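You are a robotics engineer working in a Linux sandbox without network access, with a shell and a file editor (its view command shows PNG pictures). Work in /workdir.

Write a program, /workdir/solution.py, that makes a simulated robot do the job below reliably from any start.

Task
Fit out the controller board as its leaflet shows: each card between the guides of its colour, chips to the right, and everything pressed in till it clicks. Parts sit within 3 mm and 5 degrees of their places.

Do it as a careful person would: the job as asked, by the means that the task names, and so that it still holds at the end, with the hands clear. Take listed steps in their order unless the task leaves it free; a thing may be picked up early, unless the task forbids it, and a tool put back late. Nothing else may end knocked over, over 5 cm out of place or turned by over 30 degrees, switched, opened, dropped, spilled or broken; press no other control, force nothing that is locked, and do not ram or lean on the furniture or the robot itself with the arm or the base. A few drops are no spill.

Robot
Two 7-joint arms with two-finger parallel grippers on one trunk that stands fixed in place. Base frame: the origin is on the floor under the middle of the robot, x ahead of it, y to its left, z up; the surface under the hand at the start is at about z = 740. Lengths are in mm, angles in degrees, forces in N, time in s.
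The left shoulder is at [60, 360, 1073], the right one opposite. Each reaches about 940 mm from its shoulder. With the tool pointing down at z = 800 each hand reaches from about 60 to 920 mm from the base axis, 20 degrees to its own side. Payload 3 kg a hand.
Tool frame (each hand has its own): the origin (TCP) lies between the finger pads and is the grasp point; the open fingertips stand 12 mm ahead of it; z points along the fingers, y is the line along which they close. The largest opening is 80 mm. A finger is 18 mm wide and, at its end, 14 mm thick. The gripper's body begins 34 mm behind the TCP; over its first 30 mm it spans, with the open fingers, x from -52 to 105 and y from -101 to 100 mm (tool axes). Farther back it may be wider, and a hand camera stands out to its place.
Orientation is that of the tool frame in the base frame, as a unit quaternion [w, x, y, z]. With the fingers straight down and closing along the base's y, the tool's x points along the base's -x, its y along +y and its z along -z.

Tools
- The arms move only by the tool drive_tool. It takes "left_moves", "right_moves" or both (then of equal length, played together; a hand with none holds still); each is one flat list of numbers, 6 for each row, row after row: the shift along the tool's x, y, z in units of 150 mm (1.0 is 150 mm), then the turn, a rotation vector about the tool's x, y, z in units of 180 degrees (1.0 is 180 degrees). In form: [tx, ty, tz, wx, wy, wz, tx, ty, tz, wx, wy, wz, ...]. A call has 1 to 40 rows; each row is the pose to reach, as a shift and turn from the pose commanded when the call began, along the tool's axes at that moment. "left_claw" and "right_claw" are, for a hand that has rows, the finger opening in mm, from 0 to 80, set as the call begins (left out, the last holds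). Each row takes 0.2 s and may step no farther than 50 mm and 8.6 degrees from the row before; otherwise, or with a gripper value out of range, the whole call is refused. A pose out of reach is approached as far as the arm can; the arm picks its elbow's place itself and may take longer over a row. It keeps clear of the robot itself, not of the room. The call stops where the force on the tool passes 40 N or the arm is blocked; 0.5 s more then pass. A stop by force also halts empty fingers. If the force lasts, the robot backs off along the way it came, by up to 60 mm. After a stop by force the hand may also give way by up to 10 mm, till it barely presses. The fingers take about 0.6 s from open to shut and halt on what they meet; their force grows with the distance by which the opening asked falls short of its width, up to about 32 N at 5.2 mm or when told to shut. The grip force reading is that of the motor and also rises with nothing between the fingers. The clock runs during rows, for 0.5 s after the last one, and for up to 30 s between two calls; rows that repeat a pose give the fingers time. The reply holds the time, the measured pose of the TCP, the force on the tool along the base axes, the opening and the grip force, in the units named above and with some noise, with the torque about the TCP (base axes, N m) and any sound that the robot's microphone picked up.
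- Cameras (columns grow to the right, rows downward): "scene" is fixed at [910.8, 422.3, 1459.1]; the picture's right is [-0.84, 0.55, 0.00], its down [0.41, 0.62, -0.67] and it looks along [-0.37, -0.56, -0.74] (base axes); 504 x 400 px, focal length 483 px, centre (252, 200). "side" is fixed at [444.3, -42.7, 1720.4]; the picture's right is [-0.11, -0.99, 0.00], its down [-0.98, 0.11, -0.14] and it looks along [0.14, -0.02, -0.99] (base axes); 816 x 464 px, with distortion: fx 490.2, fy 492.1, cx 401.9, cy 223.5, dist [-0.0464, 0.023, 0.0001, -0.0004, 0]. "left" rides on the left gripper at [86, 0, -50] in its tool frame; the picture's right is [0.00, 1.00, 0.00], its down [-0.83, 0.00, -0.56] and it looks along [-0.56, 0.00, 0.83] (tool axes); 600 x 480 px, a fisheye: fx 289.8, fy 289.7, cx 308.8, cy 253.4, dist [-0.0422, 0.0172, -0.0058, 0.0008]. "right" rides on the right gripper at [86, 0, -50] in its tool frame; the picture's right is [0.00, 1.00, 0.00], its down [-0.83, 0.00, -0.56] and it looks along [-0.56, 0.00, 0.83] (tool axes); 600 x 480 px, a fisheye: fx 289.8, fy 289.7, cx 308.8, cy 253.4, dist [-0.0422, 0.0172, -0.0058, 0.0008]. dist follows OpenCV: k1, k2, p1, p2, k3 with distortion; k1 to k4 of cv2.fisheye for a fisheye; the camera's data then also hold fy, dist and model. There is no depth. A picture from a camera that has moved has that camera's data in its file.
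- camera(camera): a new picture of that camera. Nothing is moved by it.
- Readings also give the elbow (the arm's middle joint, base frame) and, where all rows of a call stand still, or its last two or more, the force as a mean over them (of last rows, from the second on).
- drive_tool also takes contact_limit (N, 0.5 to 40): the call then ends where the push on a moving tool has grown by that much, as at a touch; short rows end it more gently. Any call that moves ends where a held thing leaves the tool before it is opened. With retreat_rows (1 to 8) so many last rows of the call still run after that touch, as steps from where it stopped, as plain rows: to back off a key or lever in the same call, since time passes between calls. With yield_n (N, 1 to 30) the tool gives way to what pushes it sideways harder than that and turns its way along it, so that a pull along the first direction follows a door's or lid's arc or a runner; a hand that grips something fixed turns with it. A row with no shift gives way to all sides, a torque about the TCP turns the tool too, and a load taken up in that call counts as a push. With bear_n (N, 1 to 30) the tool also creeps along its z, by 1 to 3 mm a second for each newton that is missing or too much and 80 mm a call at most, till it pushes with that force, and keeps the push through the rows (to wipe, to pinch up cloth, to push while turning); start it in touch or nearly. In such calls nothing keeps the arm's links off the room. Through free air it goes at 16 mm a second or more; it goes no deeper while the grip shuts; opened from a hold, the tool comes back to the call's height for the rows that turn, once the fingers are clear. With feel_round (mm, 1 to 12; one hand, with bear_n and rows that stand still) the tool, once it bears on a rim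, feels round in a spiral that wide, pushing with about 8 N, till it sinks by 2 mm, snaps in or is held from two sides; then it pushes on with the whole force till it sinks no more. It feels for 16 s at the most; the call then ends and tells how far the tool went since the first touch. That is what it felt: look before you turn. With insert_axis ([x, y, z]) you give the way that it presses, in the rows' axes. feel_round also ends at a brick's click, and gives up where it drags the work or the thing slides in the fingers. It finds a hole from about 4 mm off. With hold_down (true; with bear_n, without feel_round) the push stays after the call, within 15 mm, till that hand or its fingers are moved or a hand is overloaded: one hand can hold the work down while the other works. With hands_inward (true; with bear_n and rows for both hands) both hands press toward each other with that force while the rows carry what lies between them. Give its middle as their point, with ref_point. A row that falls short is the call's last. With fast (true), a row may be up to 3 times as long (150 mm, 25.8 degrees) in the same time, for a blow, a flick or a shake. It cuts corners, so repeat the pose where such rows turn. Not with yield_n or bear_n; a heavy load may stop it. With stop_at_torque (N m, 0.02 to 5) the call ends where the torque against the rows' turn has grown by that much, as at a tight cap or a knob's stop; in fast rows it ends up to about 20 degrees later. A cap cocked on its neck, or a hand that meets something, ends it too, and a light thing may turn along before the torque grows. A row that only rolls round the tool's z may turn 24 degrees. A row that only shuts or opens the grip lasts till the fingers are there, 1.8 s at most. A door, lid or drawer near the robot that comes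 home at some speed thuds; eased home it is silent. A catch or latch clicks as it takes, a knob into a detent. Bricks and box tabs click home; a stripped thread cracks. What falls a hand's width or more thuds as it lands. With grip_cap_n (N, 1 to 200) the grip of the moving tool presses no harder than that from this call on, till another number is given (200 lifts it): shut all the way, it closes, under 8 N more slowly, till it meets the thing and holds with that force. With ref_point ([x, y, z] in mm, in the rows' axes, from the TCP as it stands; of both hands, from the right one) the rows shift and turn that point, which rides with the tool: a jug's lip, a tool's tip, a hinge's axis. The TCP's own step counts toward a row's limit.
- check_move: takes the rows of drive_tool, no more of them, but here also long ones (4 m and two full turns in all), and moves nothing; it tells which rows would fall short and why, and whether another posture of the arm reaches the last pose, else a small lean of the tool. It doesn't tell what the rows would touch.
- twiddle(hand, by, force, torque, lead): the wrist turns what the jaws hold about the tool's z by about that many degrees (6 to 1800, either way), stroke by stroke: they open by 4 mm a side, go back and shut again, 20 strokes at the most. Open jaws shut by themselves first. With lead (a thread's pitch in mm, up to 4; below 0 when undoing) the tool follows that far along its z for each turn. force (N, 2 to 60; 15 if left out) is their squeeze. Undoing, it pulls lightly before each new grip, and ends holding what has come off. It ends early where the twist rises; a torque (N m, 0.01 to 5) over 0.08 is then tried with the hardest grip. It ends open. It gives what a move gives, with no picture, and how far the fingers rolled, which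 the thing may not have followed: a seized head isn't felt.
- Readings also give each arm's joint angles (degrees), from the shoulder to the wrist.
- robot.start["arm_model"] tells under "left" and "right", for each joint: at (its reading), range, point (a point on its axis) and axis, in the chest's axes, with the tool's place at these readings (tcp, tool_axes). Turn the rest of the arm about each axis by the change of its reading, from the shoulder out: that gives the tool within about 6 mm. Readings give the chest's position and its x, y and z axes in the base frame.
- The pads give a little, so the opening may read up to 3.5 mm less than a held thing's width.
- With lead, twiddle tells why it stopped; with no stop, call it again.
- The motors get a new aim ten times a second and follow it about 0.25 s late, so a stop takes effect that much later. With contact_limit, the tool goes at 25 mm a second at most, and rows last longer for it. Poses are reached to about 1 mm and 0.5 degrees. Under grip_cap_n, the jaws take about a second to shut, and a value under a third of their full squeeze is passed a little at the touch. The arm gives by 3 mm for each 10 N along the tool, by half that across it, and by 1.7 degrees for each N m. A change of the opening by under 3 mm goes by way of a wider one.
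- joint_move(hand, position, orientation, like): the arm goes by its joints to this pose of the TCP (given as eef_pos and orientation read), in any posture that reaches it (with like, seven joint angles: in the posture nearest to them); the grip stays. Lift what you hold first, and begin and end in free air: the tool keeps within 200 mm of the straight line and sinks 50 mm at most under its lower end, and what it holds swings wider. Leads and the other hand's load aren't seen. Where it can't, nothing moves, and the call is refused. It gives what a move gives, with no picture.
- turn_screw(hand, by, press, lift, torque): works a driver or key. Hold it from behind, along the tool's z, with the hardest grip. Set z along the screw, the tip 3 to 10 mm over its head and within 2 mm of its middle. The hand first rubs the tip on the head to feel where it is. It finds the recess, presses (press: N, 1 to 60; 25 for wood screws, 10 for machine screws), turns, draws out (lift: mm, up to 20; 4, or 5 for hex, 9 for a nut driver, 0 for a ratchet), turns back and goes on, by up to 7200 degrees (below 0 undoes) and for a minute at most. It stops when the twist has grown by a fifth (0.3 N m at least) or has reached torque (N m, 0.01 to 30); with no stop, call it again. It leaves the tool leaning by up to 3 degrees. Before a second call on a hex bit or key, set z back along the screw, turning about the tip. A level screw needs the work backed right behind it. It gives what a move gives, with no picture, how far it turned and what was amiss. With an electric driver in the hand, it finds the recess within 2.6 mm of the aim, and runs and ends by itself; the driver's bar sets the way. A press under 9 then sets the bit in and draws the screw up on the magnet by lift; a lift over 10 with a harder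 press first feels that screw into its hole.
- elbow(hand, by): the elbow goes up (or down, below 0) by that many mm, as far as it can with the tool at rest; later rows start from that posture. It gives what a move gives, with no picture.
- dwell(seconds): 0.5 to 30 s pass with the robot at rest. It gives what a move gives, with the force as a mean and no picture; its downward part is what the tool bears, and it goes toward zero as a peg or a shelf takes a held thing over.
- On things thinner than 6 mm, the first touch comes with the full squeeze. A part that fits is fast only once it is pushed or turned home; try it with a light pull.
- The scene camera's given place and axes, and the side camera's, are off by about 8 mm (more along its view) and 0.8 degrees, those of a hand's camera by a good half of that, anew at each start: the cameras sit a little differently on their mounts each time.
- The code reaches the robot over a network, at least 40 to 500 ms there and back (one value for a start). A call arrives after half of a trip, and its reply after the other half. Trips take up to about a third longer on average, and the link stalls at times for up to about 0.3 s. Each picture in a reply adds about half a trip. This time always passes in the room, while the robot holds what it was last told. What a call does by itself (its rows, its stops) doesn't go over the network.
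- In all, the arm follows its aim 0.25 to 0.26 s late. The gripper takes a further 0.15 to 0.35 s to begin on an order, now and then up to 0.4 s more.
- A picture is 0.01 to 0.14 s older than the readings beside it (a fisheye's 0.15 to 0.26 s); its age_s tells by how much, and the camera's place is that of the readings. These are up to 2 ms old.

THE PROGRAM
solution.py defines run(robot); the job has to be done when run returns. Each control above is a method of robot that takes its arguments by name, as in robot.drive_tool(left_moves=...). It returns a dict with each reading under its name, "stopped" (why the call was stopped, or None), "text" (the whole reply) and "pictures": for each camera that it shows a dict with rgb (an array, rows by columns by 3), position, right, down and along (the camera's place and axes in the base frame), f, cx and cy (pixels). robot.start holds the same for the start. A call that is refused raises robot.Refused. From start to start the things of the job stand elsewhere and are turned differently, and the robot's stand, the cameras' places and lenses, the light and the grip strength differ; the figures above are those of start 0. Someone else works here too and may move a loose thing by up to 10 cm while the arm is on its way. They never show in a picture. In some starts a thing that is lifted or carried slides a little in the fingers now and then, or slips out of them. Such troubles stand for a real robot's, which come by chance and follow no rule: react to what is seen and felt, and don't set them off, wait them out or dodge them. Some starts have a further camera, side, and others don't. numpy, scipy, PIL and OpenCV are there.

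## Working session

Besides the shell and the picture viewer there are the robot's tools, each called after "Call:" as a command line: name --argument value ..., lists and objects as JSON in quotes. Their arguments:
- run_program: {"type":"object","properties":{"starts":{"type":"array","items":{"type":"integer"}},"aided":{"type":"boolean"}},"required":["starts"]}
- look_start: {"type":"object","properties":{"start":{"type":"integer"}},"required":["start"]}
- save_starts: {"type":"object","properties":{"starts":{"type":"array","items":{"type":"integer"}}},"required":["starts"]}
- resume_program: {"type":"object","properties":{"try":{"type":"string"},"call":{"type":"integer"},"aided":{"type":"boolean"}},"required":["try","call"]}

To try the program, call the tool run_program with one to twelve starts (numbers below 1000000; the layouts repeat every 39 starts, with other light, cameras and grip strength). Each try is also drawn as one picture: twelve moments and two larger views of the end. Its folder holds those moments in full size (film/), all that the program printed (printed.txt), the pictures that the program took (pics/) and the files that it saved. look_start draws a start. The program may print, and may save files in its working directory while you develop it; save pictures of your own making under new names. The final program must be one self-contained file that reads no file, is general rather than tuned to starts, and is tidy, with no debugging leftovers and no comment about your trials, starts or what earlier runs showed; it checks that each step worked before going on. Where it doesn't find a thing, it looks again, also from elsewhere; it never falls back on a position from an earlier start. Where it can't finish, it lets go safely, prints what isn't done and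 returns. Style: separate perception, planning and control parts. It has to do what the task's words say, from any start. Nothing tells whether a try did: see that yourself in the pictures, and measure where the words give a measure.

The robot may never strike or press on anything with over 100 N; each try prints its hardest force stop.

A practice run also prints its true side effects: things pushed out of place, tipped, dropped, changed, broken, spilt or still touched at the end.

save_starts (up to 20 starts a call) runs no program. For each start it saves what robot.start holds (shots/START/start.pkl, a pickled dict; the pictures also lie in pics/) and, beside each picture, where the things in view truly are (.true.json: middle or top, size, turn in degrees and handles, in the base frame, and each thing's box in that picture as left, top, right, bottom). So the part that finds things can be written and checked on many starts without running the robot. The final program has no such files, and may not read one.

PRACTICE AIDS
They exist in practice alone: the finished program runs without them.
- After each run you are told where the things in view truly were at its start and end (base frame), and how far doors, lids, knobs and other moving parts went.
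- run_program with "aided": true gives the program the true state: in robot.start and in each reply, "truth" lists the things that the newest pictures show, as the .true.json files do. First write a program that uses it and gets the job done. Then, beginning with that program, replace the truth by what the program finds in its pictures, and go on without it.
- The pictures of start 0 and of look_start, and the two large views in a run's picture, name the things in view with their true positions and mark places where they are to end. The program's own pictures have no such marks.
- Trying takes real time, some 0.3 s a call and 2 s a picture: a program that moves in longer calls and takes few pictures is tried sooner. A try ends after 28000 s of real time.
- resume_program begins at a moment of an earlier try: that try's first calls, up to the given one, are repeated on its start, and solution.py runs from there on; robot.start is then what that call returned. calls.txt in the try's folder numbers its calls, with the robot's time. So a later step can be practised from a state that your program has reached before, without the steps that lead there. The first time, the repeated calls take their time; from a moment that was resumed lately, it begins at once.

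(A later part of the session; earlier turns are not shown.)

```bash
cd /workdir; cat src/g_scene.py src/p_arm.py
```

```text
@dataclass(eq=False)
class Thing:
    """A thing and what is known of it. Its pose is None while it is lost or in a hand."""
    kind: str
    pose: np.ndarray = None
    last_seen: np.ndarray = None
    held: bool = False
    step: int = None
    seated: bool = False

    @property
    def shape(self):
        return SHAPES[self.kind]

    @property
    def place(self):
        return carry(self.pose, self.shape.body)

    def lose(self, place=None):
        self.last_seen = self.place if place is None else place
        self.pose, self.held, self.step, self.seated = None, False, None, False


class Scene:
    """All that the robot knows of the bench."""

    def __init__(self, start):
        self.errors = np.zeros((2, 6))
        self.first_views = [View(picture, name, read_pose(start, name) if name in HANDS else None, 80)
                            for name, picture in start["pictures"].items()]
        self.table_colours = {view.camera: view.table_colour for view in self.first_views}
        self.board, self.leaflet, self.block, self.stand = map(Thing, ("board", "leaflet", "block", "stand"))
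        self.parts = [Thing(kind) for kind, _ in STEPS]

    def view(self, picture, hand, tool, opening):
        view = View(picture, hand, tool, opening, self.table_colours[hand])
        view.pose = nudged(view.stated, self.errors[HANDS.index(hand)])
        return view

    def loose(self):
        """The things that may move, those that are easiest to tell apart first."""
        return [self.stand, self.block] + sorted(self.parts, key=lambda part: part.kind == "relay")

    def lost(self):
        return [thing for thing in self.loose() if thing.pose is None and not thing.held]

    def socket(self, step):
        return self.board.pose @ STEPS[step][1]

    def slots(self, kind):
        """The stand or block that can hold such a part upright, and the part's poses in its slots."""
        if "card" in kind and self.stand.pose is not None:
            chips_right = yawed((0, 0, 0), 0 if self.stand.pose[1, 1] > 0 else 180)
            return self.stand, [frame((0, y, SLOT_FLOOR)) @ chips_right @ CARD_LEAN for y in STAND_SLOTS]
        if kind == "fuse" and self.block.pose is not None:
            return self.block, [frame((0, y, SLOT_FLOOR)) for y in BLOCK_SLOTS]
        return None, []

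    def holder_of(self, kind, pose):
        """The stand or block in whose slot such a part stands, or None."""
        holder = self.slots(kind)[0]
        inside = holder and pose[2, 2] > 0.98 and holder.shape.solids.at(holder.pose).contains(pose[:3, 3])
        return holder if inside else None

    def surroundings(self):
        """The walls of the corner that the bench stands in, and the next workplace on the left."""
        if self.board.pose is None:
            return [box("unknown", (400, 2000), (0, 300), (1050, 0)).at(frame(TABLE * EZ))]
        solids = [box("unknown", (2000, 400), (0, 1300), (0, -745)), box("unknown", (400, 2000), (0, 1300), (520, 0)),
                  box("unknown", (800, 400), (0, 60), (0, 660)), box("unknown", (800, 2000), (0, 0.2), (-840, 0)),
                  box("unknown", (200, 600), (0, 297), (100, 620)).at(frame(90 * EX) @ LEAFLET_LEAN)]
        if self.leaflet.pose is None:
            solids.append(box("unknown", (2, 700), (0, 297)).at(frame(90 * EX) @ LEAFLET_LEAN))
        return [group.at(frame(self.board.pose[:3, 3])) for group in solids]

    def solids(self, *without):
        things = [self.board, self.leaflet] + self.loose()
        return self.surroundings() + [thing.shape.solids.at(thing.pose) for thing in things
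                                      if thing.pose is not None and thing not in without]

    def guess_board(self, views):
        for view in views:
            view.paint([], anew=True)
        poses = frame(grid(np.arange(500, 1000, 25), np.arange(-300, 300, 25), [TABLE]))
        self.board.pose = search(views, SHAPES["board's rim"], poses, np.array([15, 15, 0, 0, 0, 2]))[0]

    def measure_board(self, views):
        """Calibrate the hands' cameras on the board, and place it and its leaflet; tells whether that worked."""
        for reach in (16, 4):
            self.errors, quality = calibrate(views, self.board.pose, reach)
            for view in views:
                view.paint([], anew=True)
            pose = search(views, SHAPES["board's rim"], self.board.pose[None], np.array([8, 8, 0, 0, 0, 2]))[0]
            self.board.pose = refine(views, self.board.shape, pose, [], 5 * ON_TABLE, stages=((4, 4), (3, 0), (2, 0)))
        for view in views:
            view.paint([self.board.shape.solids.at(self.board.pose)])
        poses = self.board.pose @ frame(grid(np.arange(85, 160, 8), np.arange(-150, 200, 20), [0]))
        self.leaflet.pose = search(views, SHAPES["leaflet's foot"], poses, np.array([4, 12, 0, 0, 0, 1.5]))[0]
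        gain = agreement(views, self.board.shape, self.board.pose, self.surroundings())[0]
        return quality > 0.4 and gain > 0.3

    def seek(self, views, nearby=False):
        """Find the lost things in the views, all over the bench or only near where they were."""
        self.confirm(views)
        for view in views:
            view.paint(self.solids(), anew=True)
        found = []
        for thing in self.lost():
            corners = self.board.pose[:2, 3] + [(-440, -540), (270, 440)]
            if nearby and thing.last_seen is not None:
                corners = np.clip(thing.last_seen[:2] + [[-170], [170]], *corners)
            thing.pose = self.find_in_slots(views, thing)
            if thing.pose is None:
                thing.pose = self.find(views, thing, *corners)
            if thing.pose is not None:
                found.append(thing)
                for view in views:
                    view.paint([thing.shape.solids.at(thing.pose)])
        for thing in found:
            self.measure(nearest_views(views, thing.place + 15 * EZ) or views, thing)
            self.note_socket(thing)

    def confirm(self, views):
        """Measure again what the views show well, and lose what is no longer there."""
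        for thing in self.loose():
            if thing.pose is None or thing.seated:
                continue
            close = [view for view in views if np.linalg.norm(thing.place - view.eye) < 340]
            gain, area = agreement(close, thing.shape, thing.pose, self.solids(thing))
            if area > thing.shape.shadow:
                self.measure(close, thing) if gain > 0.15 else thing.lose()

    def find_in_slots(self, views, thing):
        holder, slots = self.slots(thing.kind)
        if not slots:
            return None
        views, others, shape = nearest_views(views, holder.place + 80 * EZ), self.solids(), thing.shape
        slots = holder.pose @ np.array(slots)
        support = votes(views, shape.colour, carry(slots, shape.body + grid((-8, 0, 8), (-3, 3), [4]))) if views else 0
        if np.max(support) < 0.2:
            return None
        pose = search(views, shape, slots[None, support.mean(1).argmax()], np.array([2, 2, 0, 0, 0, 0]), rounds=3)[0]
        pose = refine(views, shape, pose, others, 2 * IN_SLOT)
        return pose if agreement(views, shape, pose, others)[0] > (0.25 if holder is self.stand else 0.6) else None

    def find(self, views, thing, low, high):
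        """The best fit at the places whose colour suggests the thing, or None."""
        layers = [(TABLE + 4, TABLE + 38), (TABLE + 38, TABLE + 66), (TABLE + 70, TABLE + 95)]
        others, best, most = self.solids(), None, 0.1
        for bottom, top in layers:
            for place in candidates(views, thing.shape, (*low, bottom), (*high, top)):
                pose, gain, area = fit_at(views, thing.shape, place, others)
                worth = gain ** 2 * area / thing.shape.shadow
                if gain > 0.3 and worth > most and not join(others).contains(carry(pose, thing.shape.body)):
                    best, most = pose, worth
                    if gain > 0.45 and worth > 0.8:
                        return best
        return best

    def measure(self, views, thing):
        """Refine a thing's pose now that its neighbours are known; a card may turn out to face the other way."""
        shape, others, sigma = thing.shape, self.solids(thing), 2 * freedom(thing.shape, thing.pose)
        poses = [thing.pose, thing.pose @ yawed((0, 0, 0), 180)][:1 + ("card" in thing.kind)]
        poses = [refine(views, shape, pose, others, sigma, stages=((4, 3), (2, 0), (2, 0))) for pose in poses]
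        thing.pose = best_of(views, shape, poses, others, [1.03, 1][:len(poses)])[0]

    def note_socket(self, thing):
        """Mark a part that stands in a socket of its kind."""
        for step, (kind, _) in enumerate(STEPS):
            offs = difference(self.socket(step), thing.pose @ thing.shape.spins)
            within = np.abs(offs) < [3, 3, min(thing.shape.entry - 1, 20), 8, 8, 10]
            if kind == thing.kind and within.all(1).any():
                thing.step = step

    def review(self, view, target=None):
        """Refine the target, and lose what the view doesn't show in its place; tells whether all is there.

        A holder may have moved together with the parts in its slots, so these are lost together.
        """
        gone = []
        for thing in self.loose():
            if thing.pose is None or thing.seated or np.linalg.norm(thing.place - view.eye) > 330:
                continue
            pose, gain, area = thing.pose, *agreement([view], thing.shape, thing.pose, self.solids(thing))
            if thing is target and area > 40:
                pose, gain = self.track(view, thing)
            in_full = view.lens.shows(view.project(carry(pose, thing.shape.corners))).all()
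            if (gain < -0.05 and area > 40) if thing is target else (gain < -0.1 and area > 150 and in_full):
                gone.append(thing)
            thing.pose = pose
        holders = {thing: self.holder_of(thing.kind, thing.pose) for thing in self.loose() if thing.pose is not None}
        doubtful = gone + [holders[thing] for thing in gone]
        for thing, holder in holders.items():
            if thing in doubtful or (holder and holder in doubtful):
                thing.lose()
        return not gone

    def track(self, view, thing):
        """A thing's pose in one view, and its gain, which is -1 if it has clearly moved."""
        shape, others, sigma = thing.shape, self.solids(thing), freedom(thing.shape, thing.pose)
        view.paint(others, anew=True)
        moved = search([view], shape, thing.pose[None], np.array([5, 5, 0, 0, 0, 6 * (shape.turns < 3)]))[0]
        poses = [refine([view], shape, pose, others, sigma, stages=((3, 3), (2, 0), (2, 0)))
                 for pose in (thing.pose, moved)]
        pose, gain, _ = best_of([view], shape, poses, others, (1.1, 1))
        return pose, gain if np.linalg.norm(carry(pose, shape.body) - thing.place) < 5 else -1

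    def slide(self, view, shape, tool, grip, first_down):
        """How far a held part has slid sideways of the plumb line, along the tool's axes.

        It slides with gravity, as that pulled when the part was taken or as it pulls now.
        """
        edges, down = Edges(view, shape, tool @ inverse(grip), self.solids(), 28), -tool[2, :3]
        if not edges.enough:
            return np.zeros(3)
        amounts, rates = grid(*[np.arange(0, 8.5, 0.35)] * 2), edges.rates(tool).T
        slides = amounts @ [first_down, down] * [1, 0, 1]
        play = grid((-0.4, 0, 0.4), (-0.5, 0, 0.5), (-0.4, 0, 0.4), [0], (-1.5, 0, 1.5), [0]) @ rates
        support = np.max([edges.support(slides @ rates[:3] + offsets) for offsets in play], 0)
        best = slides[(support - 0.15 * amounts.sum(1) - 0.5 * (amounts > 0).sum(1)).argmax()]
        return (best - best @ down * down) * [1, 0, 1]

    def rules_out(self, view, shape, pose):
        """Whether the view clearly shows that a held part is not in this pose."""
        gain, area = agreement([view], shape, pose, self.solids())
        return gain < -0.2 and area > 150

    def heights(self, views):
        """How far each part in a socket stands above its place; NaN where the views show that it isn't there."""
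        heights = {}
        for part in [part for part in self.parts if part.step is not None]:
            shape, others, socket = part.shape, self.solids(part), self.socket(part.step)
            poses = [refine(views, shape, shifted(socket, rise * EZ), others, 0.3 * IN_SLOT + [0, 0, 3, 0, 0, 0])
                     for rise in (0, 7)]
            pose, gain, _ = best_of(views, shape, poses, others, (1.02, 1))
            heights[part] = np.nan if gain < -0.1 else pose[2, 3] - socket[2, 3]
        return heights
# ======================================================================================
# Control
# ======================================================================================

class Setback(Exception):
    """A step did not go as planned; the robot has to look and plan again."""


class Hand:
    """One arm's moves, its latest readings, and the part that it holds."""

    def __init__(self, robot, name):
        self.robot, self.name = robot, name
        self.kinematics = Kinematics(robot.start, name)
        self.part = self.grip = self.width = self.first_down = None
        self.clicks = 0
        self.note(robot.start)
        self.mount = inverse(self.pose) @ View(robot.start["pictures"][name], name).stated

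    def note(self, reply):
        self.pose = read_pose(reply, self.name)
        self.joints = self.kinematics.solve(self.pose[None], np.array([reply[f"{self.name}_joint angles"]]), 4)[0][0]
        self.opening = reply[f"{self.name}_grip_width"]
        self.clicks += bool(re.search(r"heard:.*(snap|click)", reply["text"]))
        return reply

    def call(self, control, **arguments):
        try:
            return self.note(getattr(self.robot, control)(**arguments))
        except self.robot.Refused as refusal:
            raise Setback(f"the {self.name} arm refused a move: {refusal}") from None

    def has_hold(self):
        return self.part is not None and self.opening > 1

    def knows_grip(self):
        """Whether the part sits in the fingers as planned."""
        return self.width is not None and abs(self.opening + 1 - self.width) < 3

    def height_over(self, pose):
        return self.pose[2, 3] - pose[2, 3]

    def follow(self, path, halvings=3):
        """Go through the postures; a move that is refused is tried in two halves."""
        if path is None:
            raise Setback(f"the {self.name} arm has no free way")
        for joints in path:
            pose = self.kinematics.forward(joints)[0]
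            x, y, z, w = Rotation.from_matrix(pose[:3, :3]).as_quat().tolist()
            try:
                reply = self.call("joint_move", hand=self.name, position=pose[:3, 3].tolist(),
                                  orientation=[w, x, y, z], like=joints.tolist())
            except Setback:
                if not halvings:
                    raise
                self.follow([(self.joints + joints) / 2, joints], halvings - 1)
            else:
                if reply["stopped"]:
                    raise Setback(f"the {self.name} arm was stopped on its way")

    def drive(self, rise=0, rows=1, opening=None, **options):
        """A move straight up or down."""
        step = np.append(rise * self.pose[2, :3] / 150, np.zeros(3))
        options[f"{self.name}_moves"] = np.outer(np.arange(1, rows + 1) / rows, step).ravel().tolist()
        if opening is not None:
            options[f"{self.name}_claw"] = float(np.clip(opening, 0, 80))
        return self.call("drive_tool", **options)

    def grope(self, rise, force, pace=4.0):
        """Move up or down, by pace mm a row, until the push has grown by the force; tells whether it did."""
        return bool(self.drive(rise, int(min(abs(rise) / pace + 1, 40)), contact_limit=force)["stopped"])

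    def feel_in(self, force, width):
        """Feel downward for a hole and push into it; tells whether one was felt."""
        reply = self.drive(rows=2, bear_n=force, feel_round=width, insert_axis=(-self.pose[2, :3]).tolist())
        return "sank" in (reply["stopped"] or "")

    def set_opening(self, opening):
        self.drive(opening=opening)
        if opening and abs(self.opening - min(opening, 80)) > 1.5:
            self.drive(rows=3, opening=opening)

    def settle(self):
        self.call("dwell", seconds=0.5)

    def picture(self):
        self.settle()
        return self.robot.camera(camera=self.name)["pictures"][self.name]
```

```bash
cd /workdir; cat src/l_plan.py src/e_search.py
```

```text
PAD = grid(np.arange(-8.5, 9), [0], np.arange(-9.5, 12))
# How much wider than a part the fingers may be opened beside it, and what that costs.
GAPS = ((14, 0), (9, 0.4), (6, 1.2), (3.5, 3))
TRANSFER_COST, PRESS_COST = 4, 2.5
# The range of y in which each hand keeps clear of the other arm when that is parked.
DOMAINS = {"right": (-np.inf, 250), "left": (-200, np.inf)}


def pinches(shape):
    """The ways to close the fingers on a shape: a frame whose y is that way, the half sizes in it, and a cost."""
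    sideways = yawed(shape.body, np.arange(0, max(360 // shape.turns, 90), 90))
    ways = [(way, np.abs(shape.half @ way[:3, :3]), abs(way[0, 1]) * max(shape.body[2] - 40, 0) / 12)
            for way in sideways]
    endways = frame(shape.height / 2 * EZ, np.transpose([[EY, EZ, EX], [-EY, -EZ, EX]], (0, 2, 1)))
    return ways + [(way, np.array([shape.half[1], shape.height / 2, shape.half[0]]), 2) for way in endways
                   if shape.height < 60]


@lru_cache(None)
def grasps_of(shape):
    """Ways to hold a shape, but for its symmetry: the tool's poses in its frame, and what each costs."""
    poses, costs = [], []
    for (way, half, penalty), pitch in itertools.product(pinches(shape), range(-180, 180, 5)):
        endways, rotation = abs(way[2, 1]) > 0.5, turn(pitch * EY) @ DOWN
        if endways and abs(pitch - 90) > 15 and (shape.turns > 2 or pitch < 0):
            continue
        pad, side = PAD @ rotation.T, -1 if rotation[0, 2] < 0 else 1
        across = np.append(side * (half[0] - 1.5 - (side * pad[:, 0]).max() - 2.5 * np.arange(-4, 10)), 0)
        places = grid(across, [0], np.arange(half[2] + 8, -half[2] - 9, -2.5))
        face, scale = ((3.5, 1, half[2]), 2.2) if shape.turns > 2 and not endways else (half, 1)
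        touching = (np.abs(places[:, None] + pad) < face).all(-1)
        count = touching.sum(1) + 1e-6
        on_pad = touching @ PAD / count[:, None]
        off_centre = np.abs(places[:, 0] + on_pad @ rotation[0])
        shallow = (np.abs(places - 11 * rotation[:, 2]) > half).any(1)
        cost = (180 / scale / count - 0.6).clip(0) + 0.15 * off_centre + 0.04 * (np.abs(on_pad[:, 0]) + half[1])
        for k in np.flatnonzero((scale * count > 45) & (off_centre < 6) & (on_pad[:, 2] > 0.9) & shallow):
            tool = way @ frame(places[k], rotation)
            x, y, z = carry(inverse(tool), shape.skin).T
            between = y[(np.abs(x) < 8) & (z < 10.5) & (z > -9)]
            if z.min() > -28 and np.abs(y[(np.abs(x) < 11) & (z < 14)]).max() < half[1] + 0.2 \
                    and (not endways or (len(between) and np.ptp(between) > 2 * half[1] - 0.5)):
                poses.append(tool)
                costs.append(cost[k] + penalty)
    return np.array(poses), np.array(costs)


def snatches(shape, pose):
    """Rough ways to take a thing however it lies: the tool's poses, how wide it is there, and what each costs."""
    points, normals, _ = shape.solids.at(pose).surface(int(3 * shape.shadow))
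    middle, bit, found = points.mean(0), np.linalg.norm(normals[0]), []
    for yaw, pitch, slant in grid(range(0, 360, 15), range(-48, 49, 12), range(-30, 31, 15)):
        rotation = turn(yaw * EZ) @ turn(slant * EX) @ turn(pitch * EY) @ DOWN
        local, facing = (points - middle) @ rotation, unit(normals) @ rotation[:, 1]
        places = grid(np.arange(-36, 37, 4), local[:, 2].min() + np.arange(-6, 28, 2.5))
        contacts = []
        for side in (-1, 1):
            face = np.column_stack([local, 1 - side * facing])[side * facing > 0.6]
            under = (np.abs(face[:, 0] - places[:, :1]) < 7) & (np.abs(face[:, 2] - places[:, 1:]) < 9.5)
            reach = np.where(under, side * face[:, 1], -1e3)
            touching = under & (reach > reach.max(1, keepdims=True, initial=-1e3) - 1.5)
            contacts.append((touching @ face / touching.sum(1, keepdims=True).clip(1), bit * touching.sum(1)))
        (first, second), areas = map(np.array, zip(*contacts))
        width, centre, twist = (second - first)[:, 1], (first + second)[:, :3] / 2, (first + second)[:, 3]
        skew = np.linalg.norm((second - first)[:, ::2], axis=1) / width.clip(1)
        lever = np.linalg.norm(centre @ rotation[:2].T, axis=1)
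        cost = 60 / areas.min(0).clip(1) + 4 * skew + 12 * twist + lever / 8
        rows = np.flatnonzero((areas.min(0) > 8) & (skew < 0.8) & (width > 7) & (width < 74))
        tools = frame(middle, rotation) @ frame(np.insert(places[rows], 1, centre[rows, 1], 1))
        found.append((tools, np.ceil(width[rows]), cost[rows]))
    return map(np.concatenate, zip(*found))


def width_at(shape, grips):
    """How wide the shape is between the fingers."""
    return 2 * np.append(shape.half[:2], shape.height / 2)[np.abs(grips[..., :3, 1]).argmax(-1)]


@dataclass(eq=False)
class Stop:
    """A place where a part can be let go: on the "table", in a "slot", or "loosely" or "home" in its socket.

    Its depth is how far the part then reaches into the hole.
    """
    way: str
    pose: np.ndarray
    depth: float = 0
    holder: Thing = None

    @property
    def final(self):
        return self.way in ("loosely", "home")


@dataclass
class Transfer:
    """One hand takes a part with one grip and lets it go at a stop, where it is to have the target's pose.

    With no stop, the grip is a rough one that only serves to put the part aside.
    """
    hand: str
    grip: np.ndarray
    opening: float
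    cost: float
    stop: Stop = None
    target: np.ndarray = None
    release: float = 0


def socket_stops(shape, socket):
    loosely = [Stop("loosely", shifted(socket, (shape.entry - 3) * EZ), 3)] if shape.entry < 20 else []
    return [Stop("home", socket, shape.entry)] + loosely


class Planner:
    """Finds the cheapest chain of transfers that takes a part to one of its goals."""

    def __init__(self, arms, solids, shape, failures=(), held=None):
        """Failures are pairs of a hand and a tool's pose to be avoided; held is the hand and grip that have it."""
        self.terrain, self.shape, self.failures, self.held = Terrain(solids), shape, failures, held
        self.routers = [Router(arms[name], self.terrain) for name in HANDS]
        self.grips, self.grip_costs = grasps_of(shape)
        if held:
            self.grips, self.grip_costs = np.vstack([self.grips, [held[1]]]), np.append(self.grip_costs, 0)
        self.widths = width_at(shape, self.grips).round()
        self.families = np.unique(self.grips[:, :3, :3].round(3) + 0, axis=0, return_inverse=True)[1].ravel()
        self.ratings = {}

    def clearance_costs(self, tools, widths, ease):
        """What the hand's closeness to other things costs at each pose, and the best opening there."""
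        costs, openings = np.full(len(tools), np.inf), np.zeros(len(tools))
        tilt, slant = np.degrees(np.arccos((-tools[:, 2, 2]).clip(-1, 1))), np.abs(tools[:, 2, 1])
        rows = np.flatnonzero(tools[:, 2, 3] > TABLE + 12)
        body = MARGIN_COSTS[self.terrain.room_at(tools[rows], HAND_SKIN)]
        rows, body = rows[body < np.inf], body[body < np.inf]
        for width, (gap, penalty) in itertools.product(np.unique(widths), GAPS):
            some = rows[(widths[rows] == width) & (costs[rows] > penalty * ease[rows])]
            fingers = finger_skin(min(width + gap, 80))
            cost = MARGIN_COSTS[self.terrain.room_at(tools[some], fingers, skim=True)] + penalty * ease[some]
            openings[some[cost < costs[some]]] = width + gap
            costs[some] = np.minimum(costs[some], cost)
        costs[rows] += body + (tilt[rows] / 50) ** 2 + 8 * slant[rows]
        return costs, openings

    def reach_costs(self, tools, families, clearance):
        """What each pose costs each arm; one posture is sought for each family of like poses."""
        costs = np.full((len(HANDS), len(tools)), np.inf)
        for cost, name, router in zip(costs, HANDS, self.routers):
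            stretch, (low, high) = router.arm.stretch(tools), DOMAINS[name]
            rows = np.flatnonzero((clearance < np.inf) & (stretch < 712) & (low < tools[:, 1, 3])
                                  & (tools[:, 1, 3] < high))
            rows = rows[np.argsort(clearance[rows])]
            _, first, family = np.unique(families[rows], return_index=True, return_inverse=True)
            cost[rows] = router.postures(tools[rows[first]], 110)[1][family] + (stretch[rows] - 690).clip(0) / 15
            for _, failed in filter(lambda failure: failure[0] == name, self.failures):
                cost[rows] += 4 * (np.linalg.norm(difference(failed, tools[rows]), axis=1) < 22)
        return costs

    def rate(self, stops):
        """For each stop, hand and grip: the cost, and the part's spin and the opening that go with it."""
        new = [stop for stop in stops if stop not in self.ratings]
        if new:
            poses = np.array([stop.pose for stop in new])[:, None] @ self.shape.spins
            slant, rise = (poses[..., 2, :3] @ self.grips[:, :3, k].T for k in (1, 2))
            stop, spin, grip = np.nonzero((rise < -0.47) & (np.abs(slant) < 0.42))
            tools, ease = poses[stop, spin] @ self.grips[grip], np.array([0.4 if s.final else 1 for s in new])
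            costs, openings = np.full((len(HANDS), *rise.shape), np.inf, np.float32), np.zeros(rise.shape, np.float32)
            clearance, openings[stop, spin, grip] = self.clearance_costs(tools, self.widths[grip], ease[stop])
            families = np.ravel_multi_index((stop, spin, self.families[grip]), rise.shape)
            costs[:, stop, spin, grip] = clearance + self.reach_costs(tools, families, clearance)
            for stop, cost, opening in zip(new, costs.swapaxes(0, 1), openings):
                self.ratings[stop] = cost.min(1), cost.argmin(1), opening
        return np.array([self.ratings[stop][0] for stop in stops])

    def choice(self, stop, hand, grip):
        _, spins, openings = self.ratings[stop]
        return self.shape.spins[spins[hand, grip]], openings[spins[hand, grip], grip]

    def chain(self, start, goals, between):
        """The first transfer of the cheapest chain, or None. With no start, the part is in a hand."""
        stops = goals + between
        rates = self.rate(stops)
        to_go = np.array([PRESS_COST * (stop.way == "loosely") for stop in goals] + [np.inf] * len(between))
        for _ in range(4):
            holding = (rates + to_go[:, None, None]).min(0) + self.grip_costs + TRANSFER_COST
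            to_go[len(goals):] = (rates[len(goals):] + holding).min((1, 2))
        if start:
            totals = self.rate([start])[0] + holding
            hand, grip = np.unravel_index(totals.argmin(), totals.shape)
            cost, (spin, opening) = totals[hand, grip], self.choice(start, hand, grip)
        else:
            hand, grip = HANDS.index(self.held[0]), -1
            cost, spin, opening = holding[hand, grip], np.eye(4), 0
        if cost == np.inf:
            return None
        stop = stops[(rates[:, hand, grip] + to_go).argmin()]
        last_spin, release = self.choice(stop, hand, grip)
        return Transfer(HANDS[hand], spin @ self.grips[grip], opening, cost, stop,
                        stop.pose @ last_spin @ inverse(spin), release)

    def table_stops(self, spots, rests):
        return [Stop("table", self.shape.resting(rest, spot, yaw)) for spot in spots for rest in rests
                for yaw in range(0, 360 // self.shape.turns if abs(rest[2, 2]) > 0.9 else 360, 45)]

    def plan(self, pose, goals, slots, spots):
        """The next transfer for a part, by way of slots and spots on the table where that is better."""
        start, between, best = None if self.held else Stop("table", pose), [], None
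        if start and self.rate([start]).min() == np.inf:
            return None
        rests = self.shape.rests[[rest[2, 2] > -0.9 and abs(rest[2, 0]) < 0.9 for rest in self.shape.rests]]
        for more, bound in (([], 3), (slots, 4.5), (self.table_stops(spots, rests), np.inf)):
            between += more
            best = self.chain(start, goals, between)
            if best and best.cost < bound * TRANSFER_COST:
                break
        return best

    def snatch(self, pose):
        """The best rough grip on a part, or None; here the part itself has to be among the solids."""
        tools, widths, costs = snatches(self.shape, pose)
        clearance, openings = self.clearance_costs(tools, widths, np.ones(len(tools)))
        families = np.unique(tools[:, :3, :3].round(3) + 0, axis=0, return_inverse=True)[1].ravel()
        costs = costs + clearance + self.reach_costs(tools, families, clearance)
        if costs.min(initial=np.inf) == np.inf:
            return None
        hand, best = np.unravel_index(costs.argmin(), costs.shape)
        return Transfer(HANDS[hand], inverse(pose) @ tools[best], openings[best], costs.min())

    def press(self, pose):
        """The hand and the tool's pose with which shut fingers best touch the top of the part, or None."""
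        leans = [0 * EX] + [angle * axis for angle in (-35, -25, -15, 15, 25, 35) for axis in (EX, EY)]
        rotations = (turn(np.outer(np.arange(0, 360, 15), EZ))[:, None] @ turn(leans) @ DOWN).reshape(-1, 3, 3)
        lowest = -np.sign(rotations[:, 2].round(3)) * [9, 14, 12]
        tools = frame(carry(pose, self.shape.height * EZ), rotations) @ frame(-lowest)
        clearance = (MARGIN_COSTS[self.terrain.room_at(tools, np.vstack([FINGER_SKIN, HAND_SKIN]))]
                     + 12 * (1 + rotations[:, 2, 2]))
        costs = clearance + self.reach_costs(tools, np.arange(len(tools)), clearance)
        hand, best = np.unravel_index(costs.argmin(), costs.shape)
        return (HANDS[hand], tools[best]) if costs.min() < np.inf else None
# How freely a thing can shift and turn: lying on the table, standing in a slot, or anywhere.
ON_TABLE, IN_SLOT, ANY_WAY = np.array([[1, 1, 0, 0, 0, 4], [1, 1, 0.05, 0.1, 0.1, 1], [1, 1, 1, 4, 4, 4]])


def votes(views, material, points):
    """How much more the views speak for the material at each point than for the backdrop, from -1 to 1."""
    total, count = 0, 1
    for view in views:
        codes, behind = view.read(points)
        tells = (behind != UNKNOWN) & (behind != material)
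        total, count = total + tells * (CHANCES[codes, material] - CHANCES[codes, behind]), count + tells
    return total / count


def merit(views, shape, poses):
    """For each pose, the area of skin in square mm whose pixels the shape explains better than the backdrop."""
    points, normals, own, seen = shape.patches
    points, total = carry(poses, points), 0
    for view in views:
        way = unit(carry(inverse(poses), view.eye) - shape.body)
        area = (way @ normals.T).clip(0) * seen[(way @ WAYS.T).argmax(1)]
        codes, behind = view.read(points)
        gain = CHANCES[codes, own] - np.where(own == GROUND, 0.5, CHANCES[codes, behind])
        total = total + (area * gain * (behind != UNKNOWN)).sum(1)
    return total


def above_table(shape, poses):
    return shifted(poses, np.multiply.outer((-shape.clearance(poses)).clip(0), EZ))


def search(views, shape, poses, sigma, rounds=6, count=120):
    """Improve on the best of the poses by ever smaller random changes; returns the pose and its merit."""
    poses = above_table(shape, poses)
    random, scores = np.random.default_rng(0), merit(views, shape, poses)
    for k in range(rounds):
        best = np.argsort(-scores)[:10]
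        parents = poses[random.choice(best, count)]
        pivots = frame(carry(parents, shape.body))
        trials = nudged(pivots, random.normal(size=(count, 6)) * sigma * 0.7 ** k) @ inverse(pivots) @ parents
        trials = above_table(shape, trials)
        poses, scores = np.concatenate([poses[best], trials]), np.append(scores[best], merit(views, shape, trials))
    return poses[scores.argmax()], scores.max()


def agreement(views, shape, pose, others):
    """How much better the shape explains the pixels it covers than the backdrop does.

    Returns that gain, from -1 to 1, and the area in square mm that it is drawn from, over all views.
    """
    gain, area, skin = 0.0, 1e-6, carry(pose, shape.skin)
    for view in views:
        outline = view.project(skin)
        outline = outline[view.lens.shows(outline)]
        if len(outline) < 4:
            continue
        stride = int(np.sqrt(np.ptp(outline, axis=0).prod() / 1500)) + 1
        pixels = grid(*(np.arange(int(low), high, stride) for low, high in zip(outline.min(0), outline.max(0) + 1)))
        rays = view.rays(pixels)
        distance, material = shape.solids.at(pose).cast(view.eye, rays)
        depth, behind = view.cast(others, rays)
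        tells = (distance < depth + 0.5) & (behind != UNKNOWN) & (behind != material) & view.lens.shows(pixels)
        codes = view.codes[tuple(pixels[tells, ::-1].astype(int).T)]
        size = (distance[tells] * stride / view.lens.focal[0]) ** 2
        gain += size @ (CHANCES[codes, material[tells]] - CHANCES[codes, behind[tells]])
        area += size.sum()
    return gain / area, area


def nearest_views(views, place, count=7):
    """The views that show a place from closest by."""
    around = place + grid((-8, 8), (-8, 8), (0, 8))
    showing = [view for view in views if np.mean(view.read(around)[1] != UNKNOWN) > 0.3]
    return sorted(showing, key=lambda view: np.linalg.norm(view.eye - place))[:count]


def candidates(views, shape, low, high, count=4):
    """The places within a box where the views most speak for the shape's main colour."""
    axes = [np.arange(a, b, 6.0) for a, b in zip(low, high)]
    points = grid(*axes)
    volume = votes(views, shape.colour, points).reshape([len(axis) for axis in axes])
    volume = gaussian_filter(volume.clip(0), (0.8, 0.8, 0.6), mode="nearest").ravel()
    for _ in range(count):
        if volume.max() < 0.12:
            return
        close = np.linalg.norm(points - points[volume.argmax()], axis=1) < 1.3 * np.linalg.norm(shape.half)
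        yield np.average(points[close], 0, (volume[close] - 0.6 * volume.max()).clip(0))
        volume[close] = 0


def settled(shape, pose):
    """The pose of rest on the table that this pose nearly is, or None."""
    body = carry(pose, shape.body)
    for rest, spin in itertools.product(shape.rests, shape.spins):
        swing = pose @ spin @ inverse(rest)
        if swing[2, 2] > np.cos(np.radians(9 if shape.turns > 2 else 5)):
            resting = shape.resting(rest, body[:2], np.degrees(np.arctan2(swing[1, 0], swing[0, 0])))
            return resting if abs(carry(resting, shape.body) - body)[2] < 2 else None
    return None


def freedom(shape, pose):
    """How a thing that stays put in this pose may be off it."""
    if settled(shape, pose) is not None:
        return ON_TABLE
    return IN_SLOT if pose[2, 2] > 0.997 else ANY_WAY / 3


def best_of(views, shape, poses, others, favour):
    """The pose that agrees best with the views, each weighed by its favour, with its gain and area."""
    gains, areas = np.transpose([agreement(views, shape, pose, others) for pose in poses])
    best = (gains * areas * favour).argmax()
    return poses[best], gains[best], areas[best]


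def polish(views, shape, pose, others):
    """The exact pose near a rough one."""
    pose = refine(views, shape, pose, others, 3 * ANY_WAY)
    resting = settled(shape, pose)
    if resting is None:
        return above_table(shape, pose)
    return refine(views, shape, resting, others, ON_TABLE, stages=((2, 0),) * 2)


def fit_at(views, shape, place, others):
    """The pose of a thing of this shape near a place, and its agreement with the views."""
    views = nearest_views(views, place)
    if not views:
        return None, -1, 0
    size, starts = min(np.linalg.norm(shape.half) / 4, 15), []
    for yaws in np.split(np.arange(0, 360, 10), 4)[:max(4 // shape.turns, 1)]:
        starts += [(shape.resting(rest, place[:2], yaws), np.array([size, size, 0, 0, 0, 10])) for rest in shape.rests]
        if shape.entry:
            starts.append((yawed(place, yaws) @ frame(-shape.body), np.array([size, size, size, 2, 2, 10])))
    if shape.entry:
        tumbled = frame(place, Rotation.random(300, random_state=0).as_matrix())
        starts.append((tumbled @ frame(-shape.body), 4 * ANY_WAY))
    guesses = [search(views, shape, poses, sigma, rounds=3, count=50) + (sigma,) for poses, sigma in starts
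               if abs(carry(poses[0], shape.body)[2] - place[2]) < 20]
    guesses = [search(views, shape, pose[None], sigma * 0.6)
               for pose, _, sigma in sorted(guesses, key=lambda guess: -guess[1])[:4]]
    poses = [polish(views, shape, pose, others) for pose, score in guesses
             if score > 0.8 * max(other for _, other in guesses)]
    favour = [1 if settled(shape, pose) is None else 1.08 if pose[2, 2] < 0.9 else 1.15 for pose in poses]
    return best_of(views, shape, poses, others, favour) if poses else (None, -1, 0)
```

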